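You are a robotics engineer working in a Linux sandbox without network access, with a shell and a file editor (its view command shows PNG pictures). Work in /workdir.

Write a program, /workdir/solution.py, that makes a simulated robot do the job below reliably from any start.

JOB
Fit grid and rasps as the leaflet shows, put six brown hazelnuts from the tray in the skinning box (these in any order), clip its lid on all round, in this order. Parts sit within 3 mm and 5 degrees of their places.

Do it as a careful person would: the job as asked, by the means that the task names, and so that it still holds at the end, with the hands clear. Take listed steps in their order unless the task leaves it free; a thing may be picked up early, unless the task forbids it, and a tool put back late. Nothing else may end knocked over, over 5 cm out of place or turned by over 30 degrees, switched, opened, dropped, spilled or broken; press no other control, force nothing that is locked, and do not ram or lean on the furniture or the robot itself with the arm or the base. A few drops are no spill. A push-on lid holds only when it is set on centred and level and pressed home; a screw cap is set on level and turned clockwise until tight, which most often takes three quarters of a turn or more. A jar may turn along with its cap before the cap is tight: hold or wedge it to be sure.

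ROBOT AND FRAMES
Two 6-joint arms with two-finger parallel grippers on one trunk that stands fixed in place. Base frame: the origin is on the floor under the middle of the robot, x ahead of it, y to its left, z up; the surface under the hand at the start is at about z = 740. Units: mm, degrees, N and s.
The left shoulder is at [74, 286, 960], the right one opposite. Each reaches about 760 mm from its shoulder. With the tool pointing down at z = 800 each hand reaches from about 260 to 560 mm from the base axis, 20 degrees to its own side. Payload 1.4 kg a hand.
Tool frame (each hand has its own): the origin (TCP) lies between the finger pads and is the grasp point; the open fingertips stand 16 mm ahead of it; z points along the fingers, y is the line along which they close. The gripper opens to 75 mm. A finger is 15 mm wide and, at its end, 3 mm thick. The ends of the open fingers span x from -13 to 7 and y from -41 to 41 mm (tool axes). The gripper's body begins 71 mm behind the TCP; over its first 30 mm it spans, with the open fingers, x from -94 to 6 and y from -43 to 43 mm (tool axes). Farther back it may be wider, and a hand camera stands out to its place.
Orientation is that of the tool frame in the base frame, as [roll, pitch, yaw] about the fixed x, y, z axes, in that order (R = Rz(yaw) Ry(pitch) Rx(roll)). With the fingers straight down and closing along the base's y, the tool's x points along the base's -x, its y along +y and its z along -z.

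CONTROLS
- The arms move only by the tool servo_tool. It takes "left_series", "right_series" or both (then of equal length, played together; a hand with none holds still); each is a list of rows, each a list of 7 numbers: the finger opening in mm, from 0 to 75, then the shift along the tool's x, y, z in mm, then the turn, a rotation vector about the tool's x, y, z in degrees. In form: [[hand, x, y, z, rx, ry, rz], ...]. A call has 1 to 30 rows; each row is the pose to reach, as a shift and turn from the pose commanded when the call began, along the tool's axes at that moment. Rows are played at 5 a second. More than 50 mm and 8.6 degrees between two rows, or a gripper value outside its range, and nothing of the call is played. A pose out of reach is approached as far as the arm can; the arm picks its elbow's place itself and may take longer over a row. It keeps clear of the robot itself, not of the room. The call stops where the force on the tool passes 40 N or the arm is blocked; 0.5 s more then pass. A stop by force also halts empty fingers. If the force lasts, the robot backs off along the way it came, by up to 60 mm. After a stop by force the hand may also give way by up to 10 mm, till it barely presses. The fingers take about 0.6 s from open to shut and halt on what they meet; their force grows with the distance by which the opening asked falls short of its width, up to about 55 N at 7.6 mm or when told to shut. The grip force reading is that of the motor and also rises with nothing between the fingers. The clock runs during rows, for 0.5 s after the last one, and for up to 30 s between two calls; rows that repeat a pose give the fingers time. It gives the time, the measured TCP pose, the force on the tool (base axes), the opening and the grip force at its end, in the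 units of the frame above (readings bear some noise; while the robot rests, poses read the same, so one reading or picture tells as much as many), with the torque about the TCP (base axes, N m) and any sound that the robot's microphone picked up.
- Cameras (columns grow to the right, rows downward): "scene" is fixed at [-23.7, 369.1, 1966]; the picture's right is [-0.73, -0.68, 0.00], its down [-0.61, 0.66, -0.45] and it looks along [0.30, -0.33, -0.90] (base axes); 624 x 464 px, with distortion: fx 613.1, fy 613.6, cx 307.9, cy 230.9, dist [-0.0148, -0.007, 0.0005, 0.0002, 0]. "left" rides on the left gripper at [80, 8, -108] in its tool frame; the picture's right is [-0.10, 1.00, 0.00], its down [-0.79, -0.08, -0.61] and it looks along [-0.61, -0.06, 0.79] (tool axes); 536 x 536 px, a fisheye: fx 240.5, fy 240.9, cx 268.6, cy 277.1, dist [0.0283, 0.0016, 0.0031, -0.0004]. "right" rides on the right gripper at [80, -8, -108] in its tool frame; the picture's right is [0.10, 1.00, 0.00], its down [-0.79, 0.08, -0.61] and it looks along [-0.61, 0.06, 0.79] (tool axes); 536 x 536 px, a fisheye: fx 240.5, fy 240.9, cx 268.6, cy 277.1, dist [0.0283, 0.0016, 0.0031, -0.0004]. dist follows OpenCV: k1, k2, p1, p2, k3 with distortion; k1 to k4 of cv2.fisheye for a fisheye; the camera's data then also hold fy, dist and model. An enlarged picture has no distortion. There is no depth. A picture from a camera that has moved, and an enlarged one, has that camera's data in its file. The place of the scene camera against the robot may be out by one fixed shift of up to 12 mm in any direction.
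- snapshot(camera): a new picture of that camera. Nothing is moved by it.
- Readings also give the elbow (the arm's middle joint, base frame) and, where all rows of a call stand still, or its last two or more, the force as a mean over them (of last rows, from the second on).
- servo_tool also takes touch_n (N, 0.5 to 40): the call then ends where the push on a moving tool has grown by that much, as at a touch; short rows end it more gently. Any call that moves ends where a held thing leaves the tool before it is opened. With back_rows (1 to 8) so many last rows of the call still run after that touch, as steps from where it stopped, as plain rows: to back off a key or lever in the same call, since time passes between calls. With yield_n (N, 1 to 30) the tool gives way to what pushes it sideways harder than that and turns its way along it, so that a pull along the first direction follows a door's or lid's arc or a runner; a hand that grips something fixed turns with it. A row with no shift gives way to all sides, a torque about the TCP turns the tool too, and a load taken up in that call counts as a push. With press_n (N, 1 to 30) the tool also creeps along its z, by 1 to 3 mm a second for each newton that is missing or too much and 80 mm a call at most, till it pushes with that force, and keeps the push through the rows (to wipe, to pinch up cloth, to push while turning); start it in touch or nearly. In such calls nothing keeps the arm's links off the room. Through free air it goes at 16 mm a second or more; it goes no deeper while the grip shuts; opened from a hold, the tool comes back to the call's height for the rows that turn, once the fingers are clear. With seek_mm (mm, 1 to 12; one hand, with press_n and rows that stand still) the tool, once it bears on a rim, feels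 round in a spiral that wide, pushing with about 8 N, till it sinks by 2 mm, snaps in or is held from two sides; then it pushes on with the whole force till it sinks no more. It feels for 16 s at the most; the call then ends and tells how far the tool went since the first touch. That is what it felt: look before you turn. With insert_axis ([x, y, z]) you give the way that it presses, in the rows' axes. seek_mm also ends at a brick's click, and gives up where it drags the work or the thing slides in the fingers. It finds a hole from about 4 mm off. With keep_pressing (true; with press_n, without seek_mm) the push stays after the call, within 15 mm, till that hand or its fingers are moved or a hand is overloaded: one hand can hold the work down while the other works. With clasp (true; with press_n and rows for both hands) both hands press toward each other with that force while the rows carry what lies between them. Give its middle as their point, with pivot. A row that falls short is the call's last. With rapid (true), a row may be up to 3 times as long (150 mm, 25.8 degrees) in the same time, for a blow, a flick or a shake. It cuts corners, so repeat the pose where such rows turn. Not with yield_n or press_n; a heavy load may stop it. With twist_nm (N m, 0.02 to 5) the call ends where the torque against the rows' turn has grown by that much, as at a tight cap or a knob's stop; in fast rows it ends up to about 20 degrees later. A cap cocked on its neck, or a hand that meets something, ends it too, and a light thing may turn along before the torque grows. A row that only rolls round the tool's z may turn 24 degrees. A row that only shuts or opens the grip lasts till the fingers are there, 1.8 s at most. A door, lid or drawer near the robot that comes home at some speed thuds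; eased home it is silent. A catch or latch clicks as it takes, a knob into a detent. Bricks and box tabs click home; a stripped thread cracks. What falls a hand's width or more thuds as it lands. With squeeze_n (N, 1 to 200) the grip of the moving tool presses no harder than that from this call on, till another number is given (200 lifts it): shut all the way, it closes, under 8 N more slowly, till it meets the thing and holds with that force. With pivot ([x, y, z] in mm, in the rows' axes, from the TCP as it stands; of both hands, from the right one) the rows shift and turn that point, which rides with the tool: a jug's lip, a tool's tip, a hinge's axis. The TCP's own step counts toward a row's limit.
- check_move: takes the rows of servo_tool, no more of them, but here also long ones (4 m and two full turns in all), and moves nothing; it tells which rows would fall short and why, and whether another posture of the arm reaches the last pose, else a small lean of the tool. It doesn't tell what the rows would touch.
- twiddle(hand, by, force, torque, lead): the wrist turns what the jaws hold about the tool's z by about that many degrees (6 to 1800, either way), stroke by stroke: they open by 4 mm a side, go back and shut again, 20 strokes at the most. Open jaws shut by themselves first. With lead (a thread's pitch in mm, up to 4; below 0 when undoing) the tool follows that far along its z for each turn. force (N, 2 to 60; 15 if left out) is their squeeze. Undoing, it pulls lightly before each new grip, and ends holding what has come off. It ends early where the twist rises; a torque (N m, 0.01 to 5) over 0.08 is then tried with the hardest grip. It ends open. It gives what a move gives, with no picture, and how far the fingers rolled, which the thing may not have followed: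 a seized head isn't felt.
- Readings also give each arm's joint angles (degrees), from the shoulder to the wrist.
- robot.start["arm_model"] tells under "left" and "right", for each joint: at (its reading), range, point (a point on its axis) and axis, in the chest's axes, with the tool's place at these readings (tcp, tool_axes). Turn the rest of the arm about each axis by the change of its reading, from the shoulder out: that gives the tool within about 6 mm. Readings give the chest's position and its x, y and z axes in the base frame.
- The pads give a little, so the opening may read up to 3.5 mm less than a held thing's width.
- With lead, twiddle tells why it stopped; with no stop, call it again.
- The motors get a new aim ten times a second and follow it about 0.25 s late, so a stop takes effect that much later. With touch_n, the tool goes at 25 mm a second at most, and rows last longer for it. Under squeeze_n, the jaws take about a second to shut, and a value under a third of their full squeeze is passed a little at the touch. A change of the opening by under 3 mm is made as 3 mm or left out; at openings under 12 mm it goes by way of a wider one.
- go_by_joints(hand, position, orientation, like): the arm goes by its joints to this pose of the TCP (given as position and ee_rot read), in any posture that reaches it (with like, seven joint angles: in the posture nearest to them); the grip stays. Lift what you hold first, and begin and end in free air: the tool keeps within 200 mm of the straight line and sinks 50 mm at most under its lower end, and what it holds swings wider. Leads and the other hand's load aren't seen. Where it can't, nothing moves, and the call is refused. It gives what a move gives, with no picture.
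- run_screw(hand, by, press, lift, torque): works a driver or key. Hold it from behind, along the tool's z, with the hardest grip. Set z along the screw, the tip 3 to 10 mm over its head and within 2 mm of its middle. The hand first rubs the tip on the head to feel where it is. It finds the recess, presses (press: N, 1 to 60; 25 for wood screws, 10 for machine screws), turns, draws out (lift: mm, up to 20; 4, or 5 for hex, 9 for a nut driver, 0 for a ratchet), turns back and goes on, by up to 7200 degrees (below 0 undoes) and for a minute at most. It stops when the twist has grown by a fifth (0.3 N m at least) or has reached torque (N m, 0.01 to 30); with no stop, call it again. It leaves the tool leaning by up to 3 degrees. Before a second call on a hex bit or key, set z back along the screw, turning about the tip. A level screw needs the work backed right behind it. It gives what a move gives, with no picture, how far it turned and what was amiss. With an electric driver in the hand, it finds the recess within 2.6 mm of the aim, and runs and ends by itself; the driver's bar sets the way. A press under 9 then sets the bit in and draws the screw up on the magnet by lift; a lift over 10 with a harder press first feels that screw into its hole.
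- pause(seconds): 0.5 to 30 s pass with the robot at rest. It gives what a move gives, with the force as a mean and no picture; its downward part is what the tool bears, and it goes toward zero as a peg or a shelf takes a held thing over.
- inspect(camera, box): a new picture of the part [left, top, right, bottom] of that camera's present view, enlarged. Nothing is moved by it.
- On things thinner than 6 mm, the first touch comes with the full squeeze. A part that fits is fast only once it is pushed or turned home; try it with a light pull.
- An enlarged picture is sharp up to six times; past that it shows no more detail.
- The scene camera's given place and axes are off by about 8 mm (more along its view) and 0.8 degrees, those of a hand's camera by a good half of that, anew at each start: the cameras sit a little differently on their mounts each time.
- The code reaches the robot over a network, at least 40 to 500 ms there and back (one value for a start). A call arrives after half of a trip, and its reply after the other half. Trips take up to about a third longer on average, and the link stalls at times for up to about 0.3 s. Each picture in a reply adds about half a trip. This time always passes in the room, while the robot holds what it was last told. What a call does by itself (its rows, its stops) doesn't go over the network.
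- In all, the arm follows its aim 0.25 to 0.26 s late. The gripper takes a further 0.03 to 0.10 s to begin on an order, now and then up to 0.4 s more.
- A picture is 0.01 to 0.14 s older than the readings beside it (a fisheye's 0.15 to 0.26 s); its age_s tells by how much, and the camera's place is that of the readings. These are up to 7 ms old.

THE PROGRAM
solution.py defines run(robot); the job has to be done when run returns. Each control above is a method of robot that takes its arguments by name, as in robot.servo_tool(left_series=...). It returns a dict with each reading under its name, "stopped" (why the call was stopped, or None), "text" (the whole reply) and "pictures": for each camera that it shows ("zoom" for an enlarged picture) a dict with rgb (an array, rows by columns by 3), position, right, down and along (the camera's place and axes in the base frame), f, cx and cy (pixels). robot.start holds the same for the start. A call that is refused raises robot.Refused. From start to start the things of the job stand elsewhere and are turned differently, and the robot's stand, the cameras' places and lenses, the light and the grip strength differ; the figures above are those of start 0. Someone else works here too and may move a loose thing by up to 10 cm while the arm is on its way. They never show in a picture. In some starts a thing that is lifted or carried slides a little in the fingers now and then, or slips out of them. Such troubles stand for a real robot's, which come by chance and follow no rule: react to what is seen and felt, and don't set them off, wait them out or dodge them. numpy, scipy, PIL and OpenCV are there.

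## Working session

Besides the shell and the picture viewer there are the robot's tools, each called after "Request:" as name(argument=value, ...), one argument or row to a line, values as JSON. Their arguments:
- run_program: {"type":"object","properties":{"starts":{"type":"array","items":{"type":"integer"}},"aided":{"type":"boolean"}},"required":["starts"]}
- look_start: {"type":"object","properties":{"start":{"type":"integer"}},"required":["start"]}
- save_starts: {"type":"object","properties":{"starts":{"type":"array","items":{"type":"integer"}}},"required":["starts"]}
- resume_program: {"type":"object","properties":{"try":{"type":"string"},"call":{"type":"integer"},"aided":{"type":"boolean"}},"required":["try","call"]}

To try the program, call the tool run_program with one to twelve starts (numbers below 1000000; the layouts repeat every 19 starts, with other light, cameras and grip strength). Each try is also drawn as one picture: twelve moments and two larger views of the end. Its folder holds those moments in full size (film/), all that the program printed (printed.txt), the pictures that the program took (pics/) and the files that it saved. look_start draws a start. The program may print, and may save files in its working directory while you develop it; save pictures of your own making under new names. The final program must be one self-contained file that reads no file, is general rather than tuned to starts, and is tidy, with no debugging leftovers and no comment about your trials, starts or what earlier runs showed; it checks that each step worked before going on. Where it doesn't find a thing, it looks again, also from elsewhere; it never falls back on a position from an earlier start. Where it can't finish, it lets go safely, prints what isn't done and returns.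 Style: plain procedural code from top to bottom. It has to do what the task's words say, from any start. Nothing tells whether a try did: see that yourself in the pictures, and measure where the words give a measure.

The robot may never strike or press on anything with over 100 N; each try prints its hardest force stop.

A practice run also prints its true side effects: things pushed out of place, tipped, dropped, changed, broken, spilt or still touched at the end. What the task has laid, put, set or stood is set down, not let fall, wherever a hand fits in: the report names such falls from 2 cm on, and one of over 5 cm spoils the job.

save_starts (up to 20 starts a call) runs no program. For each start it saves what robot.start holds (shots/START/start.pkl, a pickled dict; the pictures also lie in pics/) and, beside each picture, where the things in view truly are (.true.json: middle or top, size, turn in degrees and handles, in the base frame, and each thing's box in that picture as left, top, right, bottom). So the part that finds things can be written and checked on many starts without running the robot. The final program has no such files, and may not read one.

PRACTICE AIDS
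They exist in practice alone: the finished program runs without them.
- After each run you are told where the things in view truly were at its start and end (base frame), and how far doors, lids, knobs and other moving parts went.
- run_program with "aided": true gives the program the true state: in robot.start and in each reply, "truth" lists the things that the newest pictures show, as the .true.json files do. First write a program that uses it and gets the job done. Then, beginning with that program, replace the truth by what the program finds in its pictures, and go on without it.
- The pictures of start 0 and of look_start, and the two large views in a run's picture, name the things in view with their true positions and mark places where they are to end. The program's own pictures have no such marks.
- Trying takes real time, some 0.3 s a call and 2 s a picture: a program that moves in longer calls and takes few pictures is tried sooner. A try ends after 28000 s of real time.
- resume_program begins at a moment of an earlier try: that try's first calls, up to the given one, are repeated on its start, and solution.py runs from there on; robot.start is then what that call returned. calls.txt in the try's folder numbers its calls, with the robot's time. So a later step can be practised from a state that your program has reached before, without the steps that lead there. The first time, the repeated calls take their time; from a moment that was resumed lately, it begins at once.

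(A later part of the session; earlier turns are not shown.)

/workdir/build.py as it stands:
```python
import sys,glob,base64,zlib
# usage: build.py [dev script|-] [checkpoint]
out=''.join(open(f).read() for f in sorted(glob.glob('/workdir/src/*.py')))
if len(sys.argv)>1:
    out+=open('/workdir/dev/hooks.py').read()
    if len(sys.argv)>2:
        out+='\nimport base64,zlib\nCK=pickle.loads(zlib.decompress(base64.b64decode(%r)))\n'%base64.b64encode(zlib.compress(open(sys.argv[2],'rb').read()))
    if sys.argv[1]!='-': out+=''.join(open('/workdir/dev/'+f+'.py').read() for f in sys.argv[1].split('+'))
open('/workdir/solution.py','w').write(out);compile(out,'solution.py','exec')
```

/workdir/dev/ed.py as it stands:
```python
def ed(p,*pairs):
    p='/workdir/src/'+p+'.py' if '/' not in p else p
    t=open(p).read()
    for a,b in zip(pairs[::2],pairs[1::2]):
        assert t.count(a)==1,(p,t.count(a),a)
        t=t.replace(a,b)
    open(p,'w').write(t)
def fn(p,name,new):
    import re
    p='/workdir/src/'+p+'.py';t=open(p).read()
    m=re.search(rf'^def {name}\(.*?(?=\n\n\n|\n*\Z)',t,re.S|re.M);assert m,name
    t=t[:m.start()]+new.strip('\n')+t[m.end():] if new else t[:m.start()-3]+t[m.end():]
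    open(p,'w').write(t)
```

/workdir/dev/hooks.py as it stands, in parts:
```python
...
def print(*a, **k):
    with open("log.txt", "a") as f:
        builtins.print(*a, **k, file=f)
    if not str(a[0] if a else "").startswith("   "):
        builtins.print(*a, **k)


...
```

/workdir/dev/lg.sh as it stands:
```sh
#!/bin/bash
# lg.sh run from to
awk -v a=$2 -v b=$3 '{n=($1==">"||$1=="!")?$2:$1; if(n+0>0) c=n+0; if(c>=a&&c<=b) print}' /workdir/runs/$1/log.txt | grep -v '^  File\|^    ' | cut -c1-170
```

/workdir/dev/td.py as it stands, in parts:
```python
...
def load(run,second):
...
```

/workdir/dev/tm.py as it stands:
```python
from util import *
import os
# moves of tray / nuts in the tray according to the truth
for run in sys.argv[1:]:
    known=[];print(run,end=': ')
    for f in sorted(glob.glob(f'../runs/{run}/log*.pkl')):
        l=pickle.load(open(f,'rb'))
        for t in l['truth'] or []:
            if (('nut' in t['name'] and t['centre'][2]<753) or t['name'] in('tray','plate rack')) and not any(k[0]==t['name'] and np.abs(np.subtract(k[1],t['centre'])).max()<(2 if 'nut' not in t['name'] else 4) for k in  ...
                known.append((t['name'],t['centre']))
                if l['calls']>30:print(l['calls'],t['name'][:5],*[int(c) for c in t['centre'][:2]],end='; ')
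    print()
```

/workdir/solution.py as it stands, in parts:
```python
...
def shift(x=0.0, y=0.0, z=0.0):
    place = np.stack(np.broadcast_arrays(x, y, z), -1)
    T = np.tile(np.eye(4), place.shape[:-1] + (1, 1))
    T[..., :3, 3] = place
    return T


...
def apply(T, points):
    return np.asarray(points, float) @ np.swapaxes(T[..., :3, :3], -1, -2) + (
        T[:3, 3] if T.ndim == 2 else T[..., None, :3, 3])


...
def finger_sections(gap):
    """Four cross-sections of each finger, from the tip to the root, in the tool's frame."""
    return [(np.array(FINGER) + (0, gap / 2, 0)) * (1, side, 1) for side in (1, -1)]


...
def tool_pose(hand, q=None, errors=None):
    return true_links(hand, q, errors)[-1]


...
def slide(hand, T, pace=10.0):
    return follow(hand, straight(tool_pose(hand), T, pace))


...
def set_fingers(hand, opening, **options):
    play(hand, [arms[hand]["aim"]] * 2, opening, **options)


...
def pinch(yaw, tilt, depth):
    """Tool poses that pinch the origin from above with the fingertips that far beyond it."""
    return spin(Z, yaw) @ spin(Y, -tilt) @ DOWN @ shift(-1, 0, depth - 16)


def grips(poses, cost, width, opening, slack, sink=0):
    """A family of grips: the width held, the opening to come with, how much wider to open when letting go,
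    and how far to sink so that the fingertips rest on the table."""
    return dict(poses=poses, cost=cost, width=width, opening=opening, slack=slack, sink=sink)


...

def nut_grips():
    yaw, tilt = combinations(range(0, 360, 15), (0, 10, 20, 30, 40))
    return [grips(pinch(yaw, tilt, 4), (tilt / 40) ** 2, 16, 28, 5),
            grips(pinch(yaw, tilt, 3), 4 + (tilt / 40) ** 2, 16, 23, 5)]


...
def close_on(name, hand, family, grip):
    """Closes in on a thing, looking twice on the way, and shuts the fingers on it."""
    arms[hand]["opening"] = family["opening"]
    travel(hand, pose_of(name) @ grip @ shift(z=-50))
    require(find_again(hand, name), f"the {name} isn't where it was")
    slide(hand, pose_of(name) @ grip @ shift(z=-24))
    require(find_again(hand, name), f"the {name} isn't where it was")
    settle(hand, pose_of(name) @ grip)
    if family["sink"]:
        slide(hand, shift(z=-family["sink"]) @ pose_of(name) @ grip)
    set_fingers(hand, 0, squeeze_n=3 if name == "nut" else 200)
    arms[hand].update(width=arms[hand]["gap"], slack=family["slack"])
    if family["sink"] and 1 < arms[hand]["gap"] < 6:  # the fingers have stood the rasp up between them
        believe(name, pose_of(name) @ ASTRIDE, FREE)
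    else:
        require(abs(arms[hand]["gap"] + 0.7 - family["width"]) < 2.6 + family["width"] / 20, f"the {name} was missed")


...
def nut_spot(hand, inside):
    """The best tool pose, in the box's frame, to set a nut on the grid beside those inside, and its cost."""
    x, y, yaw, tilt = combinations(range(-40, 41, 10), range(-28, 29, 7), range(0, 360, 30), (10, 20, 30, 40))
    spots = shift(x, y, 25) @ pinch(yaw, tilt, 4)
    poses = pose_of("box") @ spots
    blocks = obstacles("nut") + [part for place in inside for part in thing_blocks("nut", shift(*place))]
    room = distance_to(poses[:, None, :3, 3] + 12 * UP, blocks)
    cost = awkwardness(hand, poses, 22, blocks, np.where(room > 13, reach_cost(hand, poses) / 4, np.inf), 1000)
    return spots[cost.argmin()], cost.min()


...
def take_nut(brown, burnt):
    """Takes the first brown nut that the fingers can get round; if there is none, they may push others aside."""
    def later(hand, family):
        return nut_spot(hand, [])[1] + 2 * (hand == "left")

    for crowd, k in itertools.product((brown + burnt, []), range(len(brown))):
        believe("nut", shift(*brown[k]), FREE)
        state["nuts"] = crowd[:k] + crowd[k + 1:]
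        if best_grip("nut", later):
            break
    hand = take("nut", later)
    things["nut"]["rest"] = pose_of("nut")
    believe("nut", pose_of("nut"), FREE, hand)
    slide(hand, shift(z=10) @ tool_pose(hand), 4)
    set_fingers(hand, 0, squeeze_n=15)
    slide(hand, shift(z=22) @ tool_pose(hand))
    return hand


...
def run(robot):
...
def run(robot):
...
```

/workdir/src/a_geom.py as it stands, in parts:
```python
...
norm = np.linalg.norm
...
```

```bash
cd /workdir/dev && python3 - <<'E'
import pickle,glob,numpy as np
from numpy.linalg import norm
for f in sorted(glob.glob('../runs/026*/picks.pkl')):
  for i,p in enumerate(pickle.load(open(f,'rb'))):
    a,b=p['a'],p['b']
    mv=[]
    for x in a:
        if x[0]=='tra' or norm((x[1]-p['nut'])[:2])<13: continue
        y=min([y for y in b if y[0]==x[0]] or [x],key=lambda y:norm(y[1]-x[1]))
        if norm(y[1]-x[1])>2.5: mv.append((x[0],int(norm(y[1]-x[1])),'d',int(norm(x[1]-p['nut']))))
    if mv: print(f[12:19],i,p['v'],mv)
E
```

```text
start12 14 E [('bro', 5, 'd', 18)]
start12 23 C [('bro', 32, 'd', 21)]
start14 29 F [('bro', 3, 'd', 61), ('bro', 3, 'd', 16), ('bur', 36, 'd', 15)]
start14 42 D [('bur', 3, 'd', 15)]
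start17 0 A [('bro', 33, 'd', 13)]
start17 1 B [('bro', 33, 'd', 13)]
start17 4 E [('bro', 34, 'd', 13)]
start17 6 B [('bro', 22, 'd', 16)]
start17 7 C [('bro', 20, 'd', 15)]
start17 12 C [('bro', 22, 'd', 13)]
start17 13 D [('bro', 28, 'd', 13)]
start17 15 F [('bro', 22, 'd', 14)]
start17 18 D [('bro', 26, 'd', 14)]
start17 19 E [('bro', 30, 'd', 13)]
start17 21 A [('bro', 36, 'd', 13)]
start17 25 F [('bro', 25, 'd', 15)]
start17 27 B [('bro', 4, 'd', 29)]
start17 29 D [('bro', 18, 'd', 13)]
start17 30 F [('bro', 3, 'd', 81), ('bro', 33, 'd', 15), ('bro', 4, 'd', 68), ('bur', 35, 'd', 57)]
start17 31 A [('bro', 17, 'd', 13)]
start17 34 D [('bro', 20, 'd', 13)]
start17 36 A [('bro', 31, 'd', 18), ('bro', 3, 'd', 50), ('bur', 3, 'd', 28)]
start17 39 D [('bro', 19, 'd', 13)]
start17 40 E [('bro', 18, 'd', 13)]
start17 41 F [('bro', 17, 'd', 13)]
start17 43 C [('bro', 17, 'd', 14)]
start17 45 E [('bro', 34, 'd', 16)]
start17 46 F [('bro', 23, 'd', 13), ('bro', 13, 'd', 18)]
start2/ 29 D [('bro', 4, 'd', 18), ('bro', 3, 'd', 83)]
start7/ 5 F [('bro', 31, 'd', 13)]
start7/ 7 C [('bro', 31, 'd', 13)]
```

```bash
cd /workdir/dev && python3 - <<'E'
from ed import *
ed('i_steps','''    return [grips(pinch(yaw, tilt, 4), (tilt / 40) ** 2, 16, 28, 5),
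            grips(pinch(yaw, tilt, 3), 4 + (tilt / 40) ** 2, 16, 23, 5)]''','''    return [grips(pinch(yaw, tilt, 1), cost + (tilt / 40) ** 2, 16, opening, 5) for cost, opening in ((0, 28), (4, 23))]''',
'''def nut_grips():
''','''def nut_grips():
    """Shallow pinches, so that the fingertips stay off the tray and don't set the other nuts rolling."""
''',
'squeeze_n=3 if name == "nut" else 200','squeeze_n=15 if name == "nut" else 200',
'''    slide(hand, shift(z=10) @ tool_pose(hand), 4)
    set_fingers(hand, 0, squeeze_n=15)
    slide(hand, shift(z=22) @ tool_pose(hand))
''','''    slide(hand, shift(z=32) @ tool_pose(hand), 6)
''','shift(x, y, 25) @ pinch(yaw, tilt, 4)','shift(x, y, 25) @ pinch(yaw, tilt, 1)')
E
cd .. && python3 - <<'E'
import subprocess; subprocess.run(['python3','build.py'])
import solution as s, numpy as np
for t in (0,10,20,30,40):
    T=s.pinch(0.,float(t),1)
    print(t, s.apply(T,np.vstack(s.finger_sections(16)[0]))[:,2].min())
E
```

```text
0 -1.0
10 -1.7662245525133926
20 -2.4787832657514173
30 -3.1160254037844375
40 -3.658588686708404
```

```bash
cd /workdir/dev && python3 - <<'E'
from ed import *
ed('i_steps','''    return [grips(pinch(yaw, tilt, 1), cost + (tilt / 40) ** 2, 16, opening, 5) for cost, opening in ((0, 28), (4, 23))]''',
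'''    poses = shift(z=tilt / 25) @ pinch(yaw, tilt, 1)
    return [grips(poses, (tilt / 40) ** 2, 16, 28, 5), grips(poses, 4 + (tilt / 40) ** 2, 16, 23, 5)]''')
E
cd .. && python3 build.py u; cat dev/st.sh dev/l2.sh
```

```text
#!/bin/bash
for r in "$@"; do echo -n "$r: "; grep '>>\|!!' /workdir/runs/$r/log.txt | sed "s/RuntimeError//; s/'require'//; s/   >> //; s/ rasp//; s/[][',\"]//g; s/fit_part/fit/; s/slide_box/sl/; s/fill_box/nut/" | tr '\n' '|'; echo; done
#!/bin/bash
/workdir/dev/lg.sh $1 $2 $3 | cut -c4-${4:-90} | sed 's/miss //; s/gap //; s/ -\?0.0 -\?0.0 -\?0.0 -\?0.0 -\?0.0 -\?0.0//; s/  */ /g; s/ rasp//; s/ s-1//' | tr '\n' '|'; echo
```

Request:
run_program(
  starts=[41,53,56,38,44,47,48],
  aided=true,
)

```text
start 41: the program ran to its end; ended at 803 s after 352 calls; force stops 0; side effects: skin burnt2 was pushed out of place; skin burnt1 was pushed out of place; skin pan was pushed out of place; picture: runs/027_start41/film.png
truly, at the start (base frame, mm): skinning box middle [578.0, -32.0, 775.0], turned -82.0 degrees; grid middle [415.0, 7.0, 764.0], turned 3.0 degrees; rasp plate middle [642.0, -200.0, 768.0], turned 2.0 degrees; rasp plate middle [622.0, -336.0, 749.0], turned 119.0 degrees; brown hazelnut middle [428.0, -211.0, 749.0], turned -44.0 degrees; skinning box inside top [578.0, -32.0, 755.0], turned -82.0 degrees; brown hazelnut middle [358.0, -178.0, 749.0], turned 92.0 degrees; brown hazelnut middle [385.0, -155.0, 749.0], turned -41.0 degrees; brown hazelnut middle [411.0, -131.0, 749.0], turned -152.0 degrees; brown hazelnut middle [355.0, -141.0, 749.0], turned -17.0 degrees; brown hazelnut middle [393.0, -194.0, 749.0], turned 129.0 degrees; skinning box lid middle [528.0, 198.0, 757.0], turned -119.0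 degrees; burnt hazelnut middle [369.0, -219.0, 749.0], turned 76.0 degrees; tray middle [392.0, -173.0, 748.0], turned 103.0 degrees; burnt hazelnut middle [424.0, -169.0, 749.0], turned 11.0 degrees; skinning box front clip middle [464.0, 234.0, 746.0], turned to 0.0 degrees (shut 0.0, open 90.0)
truly, at the end (base frame, mm): skinning box middle [409.0, -44.0, 793.0], turned -56.0 degrees; grid middle [411.0, -44.0, 786.0], turned -56.0 degrees; rasp plate middle [642.0, -200.0, 768.0], turned 2.0 degrees; rasp plate middle [376.0, 5.0, 790.0], turned 124.0 degrees; brown hazelnut middle [488.0, -82.0, 750.0], turned -55.0 degrees; skinning box inside top [409.0, -44.0, 773.0], turned -56.0 degrees; brown hazelnut middle [395.0, -70.0, 749.0], turned 97.0 degrees; brown hazelnut middle [438.0, -36.0, 749.0], turned -78.0 degrees; brown hazelnut middle [413.0, 5.0, 749.0], turned -117.0 degrees; brown hazelnut middle [382.0, -37.0, 750.0], turned -41.0 degrees; skinning box lid middle [528.0, 198.0, 757.0], turned -119.0 degrees; skinning box front clip middle [464.0, 234.0, 746.0], turned to 0.0 degrees (shut 0.0, open 90.0); skinning box left clip middle [578.0, 289.0, 746.0], turned to 0.0 degrees (shut 0.0, open 90.0); plate rack middle [585.0, -245.0, 759.0], turned -90.0 degrees
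truly, parts that move: skinning box front clip turns from 0 (shut) to 90 (open) degrees: 0 at the start, 0 to 0 on the way, 0 at the end; skinning box left clip turns from 0 (shut) to 90 (open) degrees: 0 at the start, 0 to 0 on the way, 0 at the end; skinning box right clip turns from 0 (shut) to 90 (open) degrees: 0 at the start, 0 to 0 on the way, 0 at the end; skinning box back clip turns from 0 (shut) to 90 (open) degrees: 0 at the start, 0 to 0 on the way, 0 at the end
Setback: no hand can get at the first rasp
Setback: the first rasp isn't seen in the fingers
Setback: the box isn't where it was
Setback: the box isn't where it was
Setback: the box isn't where it was
Setback: the second rasp isn't found
Setback: the box isn't where it was
Not done: fit the grid
Not done: fit the first rasp
Not done: fit the second rasp
Not done: put the nuts in
Not done: press the lid on
Not done: close the clips
Not done: slide the box back

start 53: the program ran to its end; ended at 763 s after 376 calls; force stops 0; side effects: none; picture: runs/027_start53/film.png
truly, at the start (base frame, mm): skinning box middle [549.0, 98.0, 775.0], turned -91.0 degrees; grid middle [537.0, 314.0, 764.0], turned 75.0 degrees; rasp plate middle [529.0, -39.0, 776.0], turned -80.0 degrees; rasp plate middle [555.0, -155.0, 768.0], turned -79.0 degrees; brown hazelnut middle [391.0, -80.0, 749.0], turned -94.0 degrees; skinning box inside top [549.0, 98.0, 755.0], turned -91.0 degrees; brown hazelnut middle [362.0, -101.0, 749.0], turned 134.0 degrees; brown hazelnut middle [390.0, -118.0, 749.0], turned 158.0 degrees; brown hazelnut middle [358.0, -61.0, 749.0], turned -56.0 degrees; brown hazelnut middle [324.0, -41.0, 749.0], turned 131.0 degrees; brown hazelnut middle [334.0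, -123.0, 749.0], turned 23.0 degrees; skinning box lid middle [348.0, 344.0, 757.0], turned -123.0 degrees; burnt hazelnut middle [324.0, -83.0, 749.0], turned -175.0 degrees; tray middle [357.0, -82.0, 748.0], turned -83.0 degrees; burnt hazelnut middle [384.0, -39.0, 749.0], turned -110.0 degrees; skinning box right clip middle [291.0, 258.0, 746.0], turned to 0.0 degrees (shut 0.0, open 90.0)
truly, at the end (base frame, mm): skinning box middle [521.0, 110.0, 775.0], turned -90.0 degrees; grid middle [520.0, 111.0, 768.0], turned 90.0 degrees; rasp plate middle [522.0, 169.0, 772.0], turned 90.0 degrees; rasp plate middle [520.0, 50.0, 772.0], turned -91.0 degrees; brown hazelnut middle [565.0, 87.0, 762.0], turned -69.0 degrees; skinning box inside top [521.0, 110.0, 755.0], turned -90.0 degrees; brown hazelnut middle [562.0, 104.0, 762.0], turned 78.0 degrees; brown hazelnut middle [545.0, 66.0, 762.0], turned -136.0 degrees; brown hazelnut middle [552.0, 51.0, 763.0], turned -150.0 degrees; brown hazelnut middle [550.0, 167.0, 762.0], turned 177.0 degrees; brown hazelnut middle [527.0, 168.0, 762.0], turned -46.0 degrees; skinning box lid middle [521.0, 110.0, 822.0], turned 90.0 degrees; skinning box right clip middle [522.0, 202.0, 800.0], turned to 90.0 degrees (shut 0.0, open 90.0); skinning box back clip middle [459.0, 110.0, 800.0], turned to 90.0 degrees (shut 0.0, open 90.0); burnt hazelnut middle [324.0, -83.0, 749.0], turned -175.0 degrees
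truly, parts that move: skinning box right clip turns from 0 (shut) to 90 (open) degrees: 0 at the start, 0 to 90 on the way, 90 at the end; skinning box back clip turns from 0 (shut) to 90 (open) degrees: 0 at the start, 0 to 90 on the way, 90 at the end; skinning box front clip turns from 0 (shut) to 90 (open) degrees: 0 at the start, 0 to 90 on the way, 90 at the end; skinning box left clip turns from 0 (shut) to 90 (open) degrees: 0 at the start, 0 to 90 on the way, 90 at the end

start 56: the program ran to its end; ended at 852 s after 390 calls; force stops 0; side effects: none; picture: runs/027_start56/film.png
truly, at the start (base frame, mm): skinning box middle [554.0, -36.0, 775.0], turned -90.0 degrees; grid middle [407.0, -19.0, 764.0], turned -111.0 degrees; rasp plate middle [571.0, -193.0, 776.0], turned -90.0 degrees; rasp plate middle [630.0, -313.0, 752.0], turned -27.0 degrees; brown hazelnut middle [370.0, -190.0, 749.0], turned 122.0 degrees; skinning box inside top [554.0, -36.0, 755.0], turned -90.0 degrees; brown hazelnut middle [398.0, -255.0, 749.0], turned 125.0 degrees; brown hazelnut middle [368.0, -273.0, 749.0], turned 14.0 degrees; brown hazelnut middle [430.0, -239.0, 749.0], turned -102.0 degrees; brown hazelnut middle [424.0, -276.0, 749.0], turned 149.0 degrees; brown hazelnut middle [400.0, -215.0, 749.0], turned -65.0 degrees; skinning box lid middle [466.0, 177.0, 757.0], turned -157.0 degrees; burnt hazelnut middle [364.0, -232.0, 749.0], turned 177.0 degrees; tray middle [396.0, -236.0, 748.0], turned -91.0 degrees; burnt hazelnut middle [429.0, -197.0, 749.0], turned -118.0 degrees; skinning box front clip middle [437.0, 244.0, 746.0], turned to 0.0 degrees (shut 0.0, open 90.0)
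truly, at the end (base frame, mm): skinning box middle [552.0, -32.0, 775.0], turned -90.0 degrees; grid middle [551.0, -33.0, 768.0], turned -90.0 degrees; rasp plate middle [552.0, -91.0, 772.0], turned -90.0 degrees; rasp plate middle [552.0, 28.0, 772.0], turned 90.0 degrees; brown hazelnut middle [535.0, -13.0, 762.0], turned 5.0 degrees; skinning box inside top [552.0, -32.0, 755.0], turned -90.0 degrees; brown hazelnut middle [594.0, -52.0, 762.0], turned -144.0 degrees; brown hazelnut middle [584.0, -26.0, 762.0], turned 138.0 degrees; brown hazelnut middle [521.0, -24.0, 762.0], turned -174.0 degrees; brown hazelnut middle [595.0, -14.0, 762.0], turned -91.0 degrees; brown hazelnut middle [595.0, 19.0, 762.0], turned 140.0 degrees; skinning box lid middle [552.0, -32.0, 822.0], turned 90.0 degrees; burnt hazelnut middle [364.0, -232.0, 749.0], turned 177.0 degrees; tray middle [396.0, -236.0, 748.0], turned -91.0 degrees; burnt hazelnut middle [429.0, -197.0, 749.0], turned -118.0 degrees
truly, parts that move: skinning box front clip turns from 0 (shut) to 90 (open) degrees: 0 at the start, 0 to 90 on the way, 90 at the end; skinning box right clip turns from 0 (shut) to 90 (open) degrees: 0 at the start, 0 to 90 on the way, 90 at the end; skinning box back clip turns from 0 (shut) to 90 (open) degrees: 0 at the start, 0 to 90 on the way, 90 at the end; skinning box left clip turns from 0 (shut) to 90 (open) degrees: 0 at the start, 0 to 90 on the way, 90 at the end

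start 38: the program ran to its end; ended at 717 s after 358 calls; force stops 0; side effects: none; picture: runs/027_start38/film.png
truly, at the start (base frame, mm): skinning box middle [437.0, 41.0, 775.0], turned -90.0 degrees; grid middle [281.0, 40.0, 764.0], turned -85.0 degrees; rasp plate middle [491.0, -122.0, 776.0], turned -110.0 degrees; rasp plate middle [471.0, -179.0, 776.0], turned -110.0 degrees; brown hazelnut middle [352.0, -242.0, 749.0], turned 151.0 degrees; skinning box inside top [437.0, 41.0, 755.0], turned -90.0 degrees; brown hazelnut middle [295.0, -240.0, 749.0], turned 16.0 degrees; brown hazelnut middle [356.0, -205.0, 749.0], turned -100.0 degrees; brown hazelnut middle [325.0, -222.0, 749.0], turned 127.0 degrees; brown hazelnut middle [326.0, -182.0, 749.0], turned -63.0 degrees; brown hazelnut middle [295.0, -158.0, 749.0], turned 124.0 degrees; skinning box lid middle [464.0, 268.0, 757.0], turned -174.0 degrees; tray middle [322.0, -203.0, 748.0], turned -90.0 degrees; burnt hazelnut middle [354.0, -163.0, 749.0], turned -116.0 degrees; burnt hazelnut middle [290.0, -200.0, 749.0], turned 179.0 degrees; plate rack middle [481.0, -153.0, 759.0], turned -110.0 degrees
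truly, at the end (base frame, mm): skinning box middle [436.0, 43.0, 775.0], turned -91.0 degrees; grid middle [436.0, 43.0, 768.0], turned -90.0 degrees; rasp plate middle [434.0, -17.0, 772.0], turned -91.0 degrees; rasp plate middle [437.0, 102.0, 772.0], turned 89.0 degrees; brown hazelnut middle [444.0, 84.0, 762.0], turned -58.0 degrees; skinning box inside top [436.0, 43.0, 755.0], turned -91.0 degrees; brown hazelnut middle [464.0, 45.0, 762.0], turned 155.0 degrees; brown hazelnut middle [441.0, 28.0, 762.0], turned -8.0 degrees; brown hazelnut middle [409.0, 50.0, 762.0], turned 144.0 degrees; brown hazelnut middle [430.0, -5.0, 762.0], turned 148.0 degrees; brown hazelnut middle [440.0, 13.0, 762.0], turned 89.0 degrees; skinning box lid middle [436.0, 43.0, 822.0], turned 89.0 degrees; burnt hazelnut middle [290.0, -200.0, 749.0], turned 179.0 degrees; tray middle [322.0, -203.0, 748.0], turned -90.0 degrees; burnt hazelnut middle [354.0, -163.0, 749.0], turned -116.0 degrees; skinning box right clip middle [438.0, 135.0, 800.0], turned to 90.0 degrees (shut 0.0, open 90.0)
truly, parts that move: skinning box right clip turns from 0 (shut) to 90 (open) degrees: 0 at the start, 0 to 90 on the way, 90 at the end; skinning box back clip turns from 0 (shut) to 90 (open) degrees: 0 at the start, 0 to 90 on the way, 90 at the end; skinning box front clip turns from 0 (shut) to 90 (open) degrees: 0 at the start, 0 to 90 on the way, 90 at the end; skinning box left clip turns from 0 (shut) to 90 (open) degrees: 0 at the start, 0 to 90 on the way, 90 at the end

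start 44: the program ran to its end; ended at 693 s after 352 calls; force stops 0; side effects: none; picture: runs/027_start44/film.png
truly, at the start (base frame, mm): skinning box middle [438.0, -22.0, 775.0], turned -95.0 degrees; grid middle [285.0, -59.0, 764.0], turned -176.0 degrees; rasp plate middle [464.0, -190.0, 768.0], turned 111.0 degrees; rasp plate middle [475.0, -320.0, 768.0], turned 88.0 degrees; brown hazelnut middle [334.0, -238.0, 749.0], turned -100.0 degrees; skinning box inside top [438.0, -22.0, 755.0], turned -95.0 degrees; brown hazelnut middle [304.0, -215.0, 749.0], turned -63.0 degrees; brown hazelnut middle [273.0, -273.0, 749.0], turned 16.0 degrees; brown hazelnut middle [303.0, -255.0, 749.0], turned 127.0 degrees; brown hazelnut middle [273.0, -191.0, 749.0], turned 124.0 degrees; brown hazelnut middle [330.0, -275.0, 749.0], turned 151.0 degrees; skinning box lid middle [420.0, 217.0, 757.0], turned -125.0 degrees; burnt hazelnut middle [268.0, -233.0, 749.0], turned 179.0 degrees; tray middle [300.0, -236.0, 748.0], turned -90.0 degrees; skinning box right clip middle [360.0, 132.0, 746.0], turned to 0.0 degrees (shut 0.0, open 90.0); burnt hazelnut middle [332.0, -196.0, 749.0], turned -116.0 degrees
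truly, at the end (base frame, mm): skinning box middle [436.0, -20.0, 775.0], turned -95.0 degrees; grid middle [435.0, -20.0, 768.0], turned -95.0 degrees; rasp plate middle [430.0, -80.0, 772.0], turned -95.0 degrees; rasp plate middle [441.0, 40.0, 772.0], turned 85.0 degrees; brown hazelnut middle [446.0, -39.0, 762.0], turned -48.0 degrees; skinning box inside top [436.0, -20.0, 755.0], turned -95.0 degrees; brown hazelnut middle [450.0, -9.0, 762.0], turned 35.0 degrees; brown hazelnut middle [399.0, 36.0, 762.0], turned -136.0 degrees; brown hazelnut middle [467.0, 35.0, 763.0], turned 119.0 degrees; brown hazelnut middle [417.0, 30.0, 763.0], turned -132.0 degrees; brown hazelnut middle [432.0, 23.0, 762.0], turned 85.0 degrees; skinning box lid middle [436.0, -20.0, 822.0], turned 85.0 degrees; burnt hazelnut middle [268.0, -233.0, 749.0], turned 179.0 degrees; tray middle [300.0, -236.0, 748.0], turned -90.0 degrees; burnt hazelnut middle [332.0, -196.0, 749.0], turned -116.0 degrees; plate rack middle [485.0, -245.0, 759.0], turned -90.0 degrees
truly, parts that move: skinning box right clip turns from 0 (shut) to 90 (open) degrees: 0 at the start, 0 to 90 on the way, 90 at the end; skinning box front clip turns from 0 (shut) to 90 (open) degrees: 0 at the start, 0 to 90 on the way, 90 at the end; skinning box back clip turns from 0 (shut) to 90 (open) degrees: 0 at the start, 0 to 90 on the way, 90 at the end; skinning box left clip turns from 0 (shut) to 90 (open) degrees: 0 at the start, 0 to 90 on the way, 90 at the end

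start 47: the program ran to its end; ended at 752 s after 374 calls; force stops 0; side effects: none; picture: runs/027_start47/film.png
truly, at the start (base frame, mm): skinning box middle [506.0, -85.0, 775.0], turned -79.0 degrees; grid middle [343.0, -80.0, 764.0], turned -86.0 degrees; rasp plate middle [515.0, -249.0, 776.0], turned -86.0 degrees; rasp plate middle [520.0, -309.0, 776.0], turned -86.0 degrees; brown hazelnut middle [384.0, -346.0, 749.0], turned 149.0 degrees; skinning box inside top [506.0, -85.0, 755.0], turned -79.0 degrees; brown hazelnut middle [390.0, -309.0, 749.0], turned -103.0 degrees; brown hazelnut middle [361.0, -285.0, 749.0], turned -65.0 degrees; brown hazelnut middle [358.0, -325.0, 749.0], turned 125.0 degrees; brown hazelnut middle [328.0, -343.0, 749.0], turned 14.0 degrees; brown hazelnut middle [331.0, -260.0, 749.0], turned 122.0 degrees; skinning box lid middle [409.0, 149.0, 757.0], turned 71.0 degrees; skinning box left clip middle [375.0, 51.0, 746.0], turned to 0.0 degrees (shut 0.0, open 90.0); burnt hazelnut middle [324.0, -302.0, 749.0], turned 176.0 degrees; tray middle [356.0, -306.0, 748.0], turned -92.0 degrees; burnt hazelnut middle [390.0, -267.0, 749.0], turned -118.0 degrees
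truly, at the end (base frame, mm): skinning box middle [493.0, -87.0, 775.0], turned -79.0 degrees; grid middle [492.0, -87.0, 768.0], turned -79.0 degrees; rasp plate middle [482.0, -28.0, 772.0], turned 101.0 degrees; rasp plate middle [504.0, -146.0, 772.0], turned -79.0 degrees; brown hazelnut middle [526.0, -26.0, 762.0], turned -70.0 degrees; skinning box inside top [493.0, -87.0, 755.0], turned -79.0 degrees; brown hazelnut middle [523.0, -95.0, 762.0], turned -110.0 degrees; brown hazelnut middle [533.0, -73.0, 764.0], turned 102.0 degrees; brown hazelnut middle [511.0, -26.0, 763.0], turned -142.0 degrees; brown hazelnut middle [530.0, -47.0, 763.0], turned -57.0 degrees; brown hazelnut middle [537.0, -87.0, 763.0], turned 155.0 degrees; skinning box lid middle [493.0, -87.0, 822.0], turned 101.0 degrees; burnt hazelnut middle [324.0, -302.0, 749.0], turned 176.0 degrees; tray middle [356.0, -306.0, 748.0], turned -92.0 degrees; burnt hazelnut middle [390.0, -267.0, 749.0], turned -118.0 degrees; plate rack middle [518.0, -281.0, 759.0], turned -86.0 degrees
truly, parts that move: skinning box left clip turns from 0 (shut) to 90 (open) degrees: 0 at the start, 0 to 90 on the way, 90 at the end; skinning box back clip turns from 0 (shut) to 90 (open) degrees: 0 at the start, 0 to 90 on the way, 90 at the end; skinning box right clip turns from 0 (shut) to 90 (open) degrees: 0 at the start, 0 to 90 on the way, 90 at the end; skinning box front clip turns from 0 (shut) to 90 (open) degrees: 0 at the start, 0 to 90 on the way, 90 at the end
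Setback: the box isn't where it was slid

start 48: the program ran to its end; ended at 804 s after 382 calls; force stops 0; side effects: none; picture: runs/027_start48/film.png
truly, at the start (base frame, mm): skinning box middle [537.0, 106.0, 775.0], turned -90.0 degrees; grid middle [353.0, 195.0, 764.0], turned 100.0 degrees; rasp plate middle [504.0, -52.0, 776.0], turned 44.0 degrees; rasp plate middle [403.0, 89.0, 768.0], turned 85.0 degrees; brown hazelnut middle [357.0, -65.0, 749.0], turned -68.0 degrees; skinning box inside top [537.0, 106.0, 755.0], turned -90.0 degrees; brown hazelnut middle [377.0, -127.0, 749.0], turned 146.0 degrees; brown hazelnut middle [321.0, -120.0, 749.0], turned 11.0 degrees; brown hazelnut middle [352.0, -104.0, 749.0], turned 122.0 degrees; brown hazelnut middle [328.0, -38.0, 749.0], turned 119.0 degrees; brown hazelnut middle [385.0, -90.0, 749.0], turned -105.0 degrees; skinning box lid middle [390.0, 377.0, 757.0], turned 158.0 degrees; burnt hazelnut middle [319.0, -79.0, 749.0], turned 174.0 degrees; tray middle [351.0, -85.0, 748.0], turned -95.0 degrees; burnt hazelnut middle [387.0, -48.0, 749.0], turned -121.0 degrees; plate rack middle [491.0, -98.0, 759.0], turned -90.0 degrees
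truly, at the end (base frame, mm): skinning box middle [513.0, 109.0, 775.0], turned -89.0 degrees; grid middle [513.0, 109.0, 768.0], turned 90.0 degrees; rasp plate middle [514.0, 49.0, 772.0], turned -89.0 degrees; rasp plate middle [511.0, 169.0, 772.0], turned 92.0 degrees; brown hazelnut middle [558.0, 59.0, 762.0], turned 105.0 degrees; skinning box inside top [513.0, 109.0, 755.0], turned -89.0 degrees; brown hazelnut middle [532.0, 85.0, 763.0], turned 141.0 degrees; skinning box lid middle [513.0, 109.0, 822.0], turned -89.0 degrees; skinning box left clip middle [511.0, 201.0, 800.0], turned to 90.0 degrees (shut 0.0, open 90.0); skinning box front clip middle [451.0, 108.0, 800.0], turned to 90.0 degrees (shut 0.0, open 90.0); burnt hazelnut middle [319.0, -79.0, 749.0], turned 174.0 degrees; tray middle [351.0, -85.0, 748.0], turned -95.0 degrees
truly, parts that move: skinning box back clip turns from 0 (shut) to 90 (open) degrees: 0 at the start, 0 to 90 on the way, 90 at the end; skinning box left clip turns from 0 (shut) to 90 (open) degrees: 0 at the start, 0 to 90 on the way, 90 at the end; skinning box right clip turns from 0 (shut) to 90 (open) degrees: 0 at the start, 0 to 90 on the way, 90 at the end; skinning box front clip turns from 0 (shut) to 90 (open) degrees: 0 at the start, 0 to 90 on the way, 90 at the end
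```

```bash
cd /workdir; dev/st.sh 027_start41 027_start47 027_start56; grep found runs/027_start41/log.txt | cut -c1-420; cd dev; python3 tm.py 027_start41
```

```text
027_start41: 6 survey|20 calibrate|43 survey|66 fit grid|66 sl|95 fit first|95 sl|   !! 107 (no hand can get at the first) fit fetch take |112 survey|138 fit first|138 sl|   !! 209 (the first isnt seen in the fingers) fit lower_into_box watch|212 survey|   !! 231 (the box isnt where it was) survey check_box |233 put_down right first|239 survey|   !! 259 (the box isnt where it was) survey check_box |263 survey|   !! 283 (the box isnt where it was) survey check_box |287 survey|   !! 324 (the second isnt found) survey find_rasps guess |329 survey|   !! 344 (the box isnt where it was) survey check_box |
027_start47: 6 survey|20 calibrate|42 survey|66 fit grid|66 sl|93 fit first|93 sl|133 fit second|133 sl|165 nut|181 nut|198 nut|214 nut|230 nut|248 nut|264 nut|268 fit_lid|268 sl|292 clip_lid|324 put_box_back|324 sl|   !! 336 (the box isnt where it was slid) sl |   !! 336 (the box isnt where it was slid) put_box_back sl |341 survey|356 put_box_back|356 sl|
027_start56: 6 survey|20 calibrate|43 survey|67 fit grid|67 sl|95 fit first|95 sl|117 hand_over right first|157 fit second|157 sl|185 nut|201 nut|217 nut|233 nut|250 nut|268 nut|285 nut|289 fit_lid|289 sl|333 clip_lid|370 put_box_back|370 sl|
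   found lid [ 525.  199.  740.   -0.   -0. -119.]; grid [415.   5. 740.   0.   0.   3.]; box [575. -35. 740.  -0.   0. -82.]; tray [ 388. -178.  740.   -0.    0.  -77.]; rack [ 578. -252.  740.    0.    0.   93.]; first rasp [ 648. -205.  741.   -7.    1. -177.]; second rasp [ 632. -358.  772.  -63. -111.  -35.]; [ 677. -102.  740.    0.    0.   -1.]
   found lid [ 526.  197.  740.   -0.   -0. -119.]; grid [414.   4. 740.   0.   0.   3.]; box [577. -34. 740.  -0.   0. -82.]; tray [ 389. -176.  740.   -0.    0.  -77.]; rack [ 577. -255.  740.    0.    0.  -89.]; first rasp [ 631. -356.  772. -119.   70.   64.]; second rasp [ 652. -203.  740.    0.   -0. -178.]; [ 676. -102.  740.    0.    0.   -1.]
   found lid [ 525.  197.  740.   -0.   -0. -119.]; grid [522. -36. 744.  -0.   1. -83.]; box [523. -36. 740.   0.  -0. -83.]; tray [ 389. -175.  740.   -0.    0.  -77.]; rack [ 580. -256.  740.    0.    0.   90.]; first rasp [ 607. -314.  742.   30.   51.  -56.]; second rasp [ 651. -202.  740.    0.   -0. -178.]; [ 681. -110.  740.    0.    0.    1.]
   found lid [ 525.  197.  740.   -0.   -0. -119.]; grid [532. 554. 744.  -0.  -0.   1.]; box [532. 554. 740.  -0.  -0.   1.]; tray [ 389. -175.  740.   -0.    0.  -77.]; rack [ 579. -236.  740.    0.    0.  -90.]; first rasp [ 328. -193.  908.  -23.   30.  -86.]; second rasp [ 651. -202.  740.    0.   -0. -178.]; [899. 559. 740.   0.   0.   3.]
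   found lid [ 525.  197.  740.   -0.   -0. -119.]; grid [533. 554. 744.   0.  -0.  -0.]; box [533. 554. 740.   0.  -0.  -0.]; tray [ 389. -175.  740.   -0.    0.  -77.]; rack [ 580. -246.  740.   -0.   -0.  -91.]; first rasp [379.   6. 773.   2.  -6. -41.]; second rasp [ 651. -202.  740.    0.   -0. -178.]; [897. 636. 740.   0.   0.   2.]
   found lid [ 524.  197.  740.   -0.   -0. -119.]; grid [425. -62. 741.   1.  -1. -56.]; box [427. -61. 740.   0.   0. -61.]; tray [ 389. -176.  740.   -0.    0.  -77.]; rack [ 581. -254.  740.    0.    0.  -87.]; first rasp [379.   6. 773.   2.  -6. -41.]; second rasp [ 651. -202.  740.    0.   -0. -178.]; [ 702. -112.  740.    0.    0.    5.]
   !! 324 RuntimeError("the second rasp isn't found") ['survey', 'find_rasps', 'guess', 'require']
   found lid [ 524.  197.  740.   -0.   -0. -118.]; grid [413. -57. 739.  -2.   4. -57.]; box [426. -65. 740.  -0.  -0. -58.]; tray [ 388. -176.  740.   -0.    0.  -77.]; rack [ 581. -246.  740.    0.    0.  -90.]; first rasp [ 651. -202.  740.    0.   -0. -178.]; second rasp [366.   7. 763. -14.   2. -50.]; [ 702. -115.  740.    0.    0.    6.]
Setback: the second rasp isn't found
   found lid [ 524.  197.  740.   -0.   -0. -118.]; grid [413. -55. 739.  -2.   4. -55.]; box [426. -63. 740.   0.  -0. -56.]; tray [ 388. -176.  740.   -0.    0.  -77.]; rack [ 581. -246.  740.    0.    0.   90.]; first rasp [ 651. -202.  740.    0.   -0. -178.]; second rasp [366.   7. 763. -14.   2. -50.]; [ 702. -108.  740.    0.    0.    5.]
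027_start41: 243 brown 488 -82; 243 brown 395 -70; 243 brown 438 -36; 243 brown 413 5; 243 brown 382 -37; 243 brown 420 -48; 245 burnt 468 -21; 245 tray 429 -63; 250 burnt 428 -83; 
```

View /workdir/runs/027_start41/film.png

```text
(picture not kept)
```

```bash
cd /workdir && dev/l2.sh 027_start41 95 112 70; dev/l2.sh 027_start41 138 214 80
```

```text
95 r box: ok 0.94/194 s3 -0.9 -0.4 -1.0 -0.0 -0.0 0.2|95 r grid: ok 1.00/108 s0 0.0 -1.1 0.3 0.7 -0.3 -0.1|>> 95 fit_part first|>> 95 slide_box|98 r grid: ok 1.00/9 s3 1.6 0.5 -0.7 -0.6 0.2 -0.1|> 99 r 1.8 0.1 1.4 33.6|100 r grid: ok 1.00/1 s0 0.5 -0.1 -0.3 -0.1 -0.0 0.0|> 101 r 0.5 0.4 1.1 33.6|> 103 r 5.8 -0.1 2.8 11.5|> 104 r 0.3 -0.7 -0.3 11.5|> 106 r -1.3 -0.1 -1.3 23.6|107 r grid: ok 1.00/1 s6 1.5 7.5 -0.5 -0.4 -0.0 -0.7|107 r box: ok 0.90/176 s2 0.5 0.6 0.7 0.1 0.1 -0.1|!! 107 RuntimeError('no hand can get at the first') ['fit_part|back: no hand can get at the first|> 108 l -0.1 -0.0 0.0 74.5|> 110 r -0.1 0.1 -0.2 23.6|> 112 r 0.4 -0.6 -0.1 31.6|>> 112 survey|
found lid [ 525. 197. 740. -0. -0. -119.]; grid [522. -36. 744. -0. |>> 138 fit_part first|>> 138 slide_box|140 r first: ok 1.00/56 s0 -0.3 0.0 0.9 0.0 -0.8 0.1|> 141 r -0.4 -1.0 -0.2 67.0|142 r first: ok 1.00/60 s0 -0.0 -0.2 -0.8 -0.1 0.0 0.0|> 143 r 0.3 0.2 0.8 67.0|> 144 r 0.8 -0.1 6.1 67.0|> 146 r -1.9 0.9 -2.6 2.9 [309.2 56.7 51.8]|147 r first: NO 0.24/0|147 r first: NO 0.26/0|147 r first: ok 0.77/20 s13 -1.2 -5.3 -20.2 -7.7 5.0 6.4|149 r first: NO 0.39/1|149 r first: NO 0.34/1|149 r first: ok 1.00/14 s39 25.2 32.3 9.3 10.7 -6.3 -4.4|149 r box: ok 0.90/170 s2 0.6 1.2 0.4 0.1 -0.1 -0.2|> 150 r 0.9 1.0 0.9 2.9 [-71. 1.1 94. ]|> 151 r -1.5 -0.3 -0.6 2.9 [-69.9 -1.8 82.3]|152 r first: ok 0.94/11 s1 0.2 0.2 -0.0 -0.0 0.0 -0.1|152 r box: ok 0.90/200 s2 0.7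 0.4 0.0 0.0 -0.2 -0.1|> 153 r -0.1 -0.3 0.2 2.9 [-69.4 -0.1 74.2]|154 r first: ok 0.94/11 s1 0.1 -0.5 0.0 -0.4 0.1 -0.1|154 r box: ok 0.94/225 s1 0.3 0.1 -0.2 -0.1 -0.1 -0.0|> 155 r 0.7 0.9 1.4 2.9 [-70.9 0.9 65.5]|156 r first: ok 1.00/9 s2 -0.0 -0.8 -0.1 -0.4 0.0 -0.1|156 r box: ok 0.89/194 s1 0.1 -0.1 -0.0 -0.0 -0.1 0.0|> 157 r 2.7 1.8 7.3 2.9 [-71.6 3.7 59.9]|> 158 r -0.7 -1.5 -3.4 2.9 [-68.2 -1.1 70.4]|159 r first: ok 1.00/12 s1 0.0 0.0 0.1 0.2 -0.0 -0.0|159 r box: ok 0.87/180 s1 0.2 0.1 0.2 -0.0 -0.1 0.2|> 160 r -0.4 -0.2 1.1 2.9 [-69.7 -0.3 65.2]|161 r first: ok 1.00/11 s1 0.0 -0.3 0.1 -0.1 0.0 -0.0|161 r box: ok 0.89/189 s1 -0.3 -0.5 -0.2 -0.1 -0.0 0.1|> 162 r 2.5 0.8 7.7 2.9 [-70.6 3.5 60.4]|> 163 r -0.8 -2.0 -3.3 2.9 [-66.8 -0.4 70.5]|164 r first: ok 1.00/10 s1 0.0 -0.1 0.0 0.0 -0.0 -0.0|164 r box: ok 0.85/165 s2 1.1 0.6 0.4 0.0 -0.1 -0.2|> 165 r -0.4 -0.7 -0.1 2.9 [-68.1 0.4 73.8]|> 166 r -0.7 0.1 -1.1 2.9 [-69.3 0.2 62.8]|167 r first: ok 1.00/8 s1 -0.0 -0.3 0.1 -0.0 0.0 -0.0|167 r box: ok 0.87/180 s1 -0.0 -0.0 -0.1 -0.0 -0.1 -0.0|> 168 r 1.2 0.5 8.0 2.9 [-69.8 2.8 60.4]|> 169 r 0.3 -1.2 -0.7 2.9 [-69.5 -1.2 73. ]|170 r first: ok 1.00/13 s0 0.0 0.4 0.2 0.2 -0.0 0.0|170 r box: ok 0.89/190 s2 -0.8 -0.2 0.1 0.0 -0.1 0.1|> 171 r 0.1 1.7 1.0 2.9 [-73.2 -0.9 74.9]|> 172 r 0.9 -0.3 1.7 2.9 [-70.8 0.1 65.9]|173 r first: ok 1.00/9 s1 -0.0 0.1 -0.1 0.2 0.0 -0.0|173 r box: ok 0.90/196 s1 1.0 0.0 -0.2 -0.1 -0.1 -0.1|> 174 r 1.1 2.3 3.9 2.9 [-74. 0.9 56.3]|175 r first: ok 1.00/7 s1 0.0 0.2 0.2 0.4 0.0 0.0|175 r box: ok 0.91/208 s0 0.0 -0.0 -0.2 -0.0 -0.0 0.0|> 176 r 1.1 1.3 4.0 2.9 [-72.8 1.2 56.6]|> 177 r 1.9 3.8 26.1 2.9 [-74.7 3.6 55.7]|> 178 r -0.2 1.3 0.7 2.9 [-70.7 -0.9 64.9]|179 r first: ok 1.00/11 s1 0.0 -0.0 -0.1 0.2 -0.0 0.0|179 r box: ok 0.90/196 s4 2.4 -0.8 0.1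 -0.1 -0.3 0.2|> 180 r -0.2 0.4 -0.2 2.9 [-69.6 -0.8 64. ]|> 181 r 1.5 1.5 8.8 2.9 [-70.6 1.5 61.4]|> 182 r -1.2 -0.9 -0.3 2.9 [-69.8 -0.7 73.4]|183 r first: ok 1.00/13 s1 -0.0 -0.1 0.0 -0.3 0.0 -0.0|183 r box: ok 0.92/209 s1 0.2 -0.3 0.2 -0.0 -0.1 0.2|> 184 r -1.2 -0.5 -0.6 2.9 [-70.2 -0.7 63.2]|185 r first: ok 1.00/10 s1 -0.0 -0.2 -0.0 0.0 0.1 0.0|185 r box: ok 0.90/199 s1 -0.3 -0.7 -0.2 -0.0 -0.0 0.2|> 186 r 2.3 0.5 8.7 2.9 [-71. 4.3 61.4]|> 187 r 0.6 -0.3 -2.2 2.9 [-67.4 0.4 71.7]|188 r first: ok 0.97/13 s1 0.0 0.3 -0.1 -0.0 0.0 0.0|188 r box: ok 0.92/209 s1 0.9 0.4 0.2 0.0 -0.1 -0.3|> 189 r -0.2 0.4 0.3 2.9 [-68.4 0.1 64.5]|190 r first: ok 1.00/9 s1 0.0 -0.0 -0.1 0.1 0.0 0.0|190 r box: ok 0.90/196 s1 -0.9 -0.0 0.1 0.0 0.0 0.0|> 191 r 2.4 0.6 8.2 2.9 [-68.4 3.4 60.8]|> 192 r -1.3 -1.2 -1.8 2.9 [-70.9 -2. 71.8]|193 r first: ok 0.97/13 s0 -0.0 0.1 0.0 -0.1 -0.0 0.0|193 r box: ok 0.89/189 s1 -0.6 -0.4 -0.1 -0.0 -0.0 0.1|> 194 r -0.3 -0.8 1.3 2.9 [-71. -0.6 65.2]|195 r first: ok 1.00/10 s1 -0.1 -0.1 0.0 0.0 0.0 0.0|195 r box: ok 0.89/194 s1 0.0 -0.4 -0.1 -0.0 -0.0 0.0|> 196 r 1.0 1.5 3.8 2.9 [-73.9 1.7 56.1]|197 r first: ok 1.00/8 s1 0.0 0.0 0.2 0.2 -0.0 -0.0|197 r box: ok 0.90/196 s0 0.3 -0.1 -0.0 -0.0 -0.1 -0.1|> 198 r 1.5 2.1 26.0 2.9 [-74. 3.7 55.4]|> 199 r 0.2 0.2 1.0 2.9 [-70.4 2.3 65. ]|200 r first: ok 1.00/10 s1 0.0 -0.4 -0.1 -0.2 -0.0 -0.0|200 r box: ok 0.89/187 s2 1.4 0.9 0.4 0.1 -0.1 -0.1|> 201 r 0.3 2.2 2.4 2.9 [-72.8 2.9 54.6]|202 r first: ok 1.00/5 s1 0.0 0.3 0.1 0.4 -0.0 -0.0|202 r box: ok 0.91/203 s2 0.1 0.4 -0.1 -0.0 0.0 -0.3|> 203 r -0.1 1.7 2.2 2.9 [-72.5 2.5 54.5]|> 204 r 1.0 2.2 5.2 2.9 [-72.3 3.7 33.5]|> 205 r -4.5 -4.2 -13.2 2.9 [-65.2 -8.8 49.5]|206 r first: NO 0.56/2|206 r first: ok 0.70/3 s5 -0.3 6.1 -0.2 7.7 0.2 0.2|206 r box: ok 0.67/78 s21 1.8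 0.7 1.1 0.3 -0.1 0.4|> 207 r -3.9 -2.3 -10.6 2.9 [-67.8 -8.3 52.2]|> 208 r -4.7 -1.9 -6.4 2.9 [-68.5 -8.7 44.6]|209 r first: NO 0.52/2|209 r first: NO 0.52/2|209 r first: NO 0.56/2|209 r first: NO 0.52/2|!! 209 RuntimeError("the first isn't seen in the fingers") ['fit_part', |back: the first isn't seen in the fingers|> 210 l 0.0 0.0 0.0 74.5|> 212 r -4.5 -2.8 -11.4 2.9 [-65.5 -15.6 65.8]|>> 212 survey|
```

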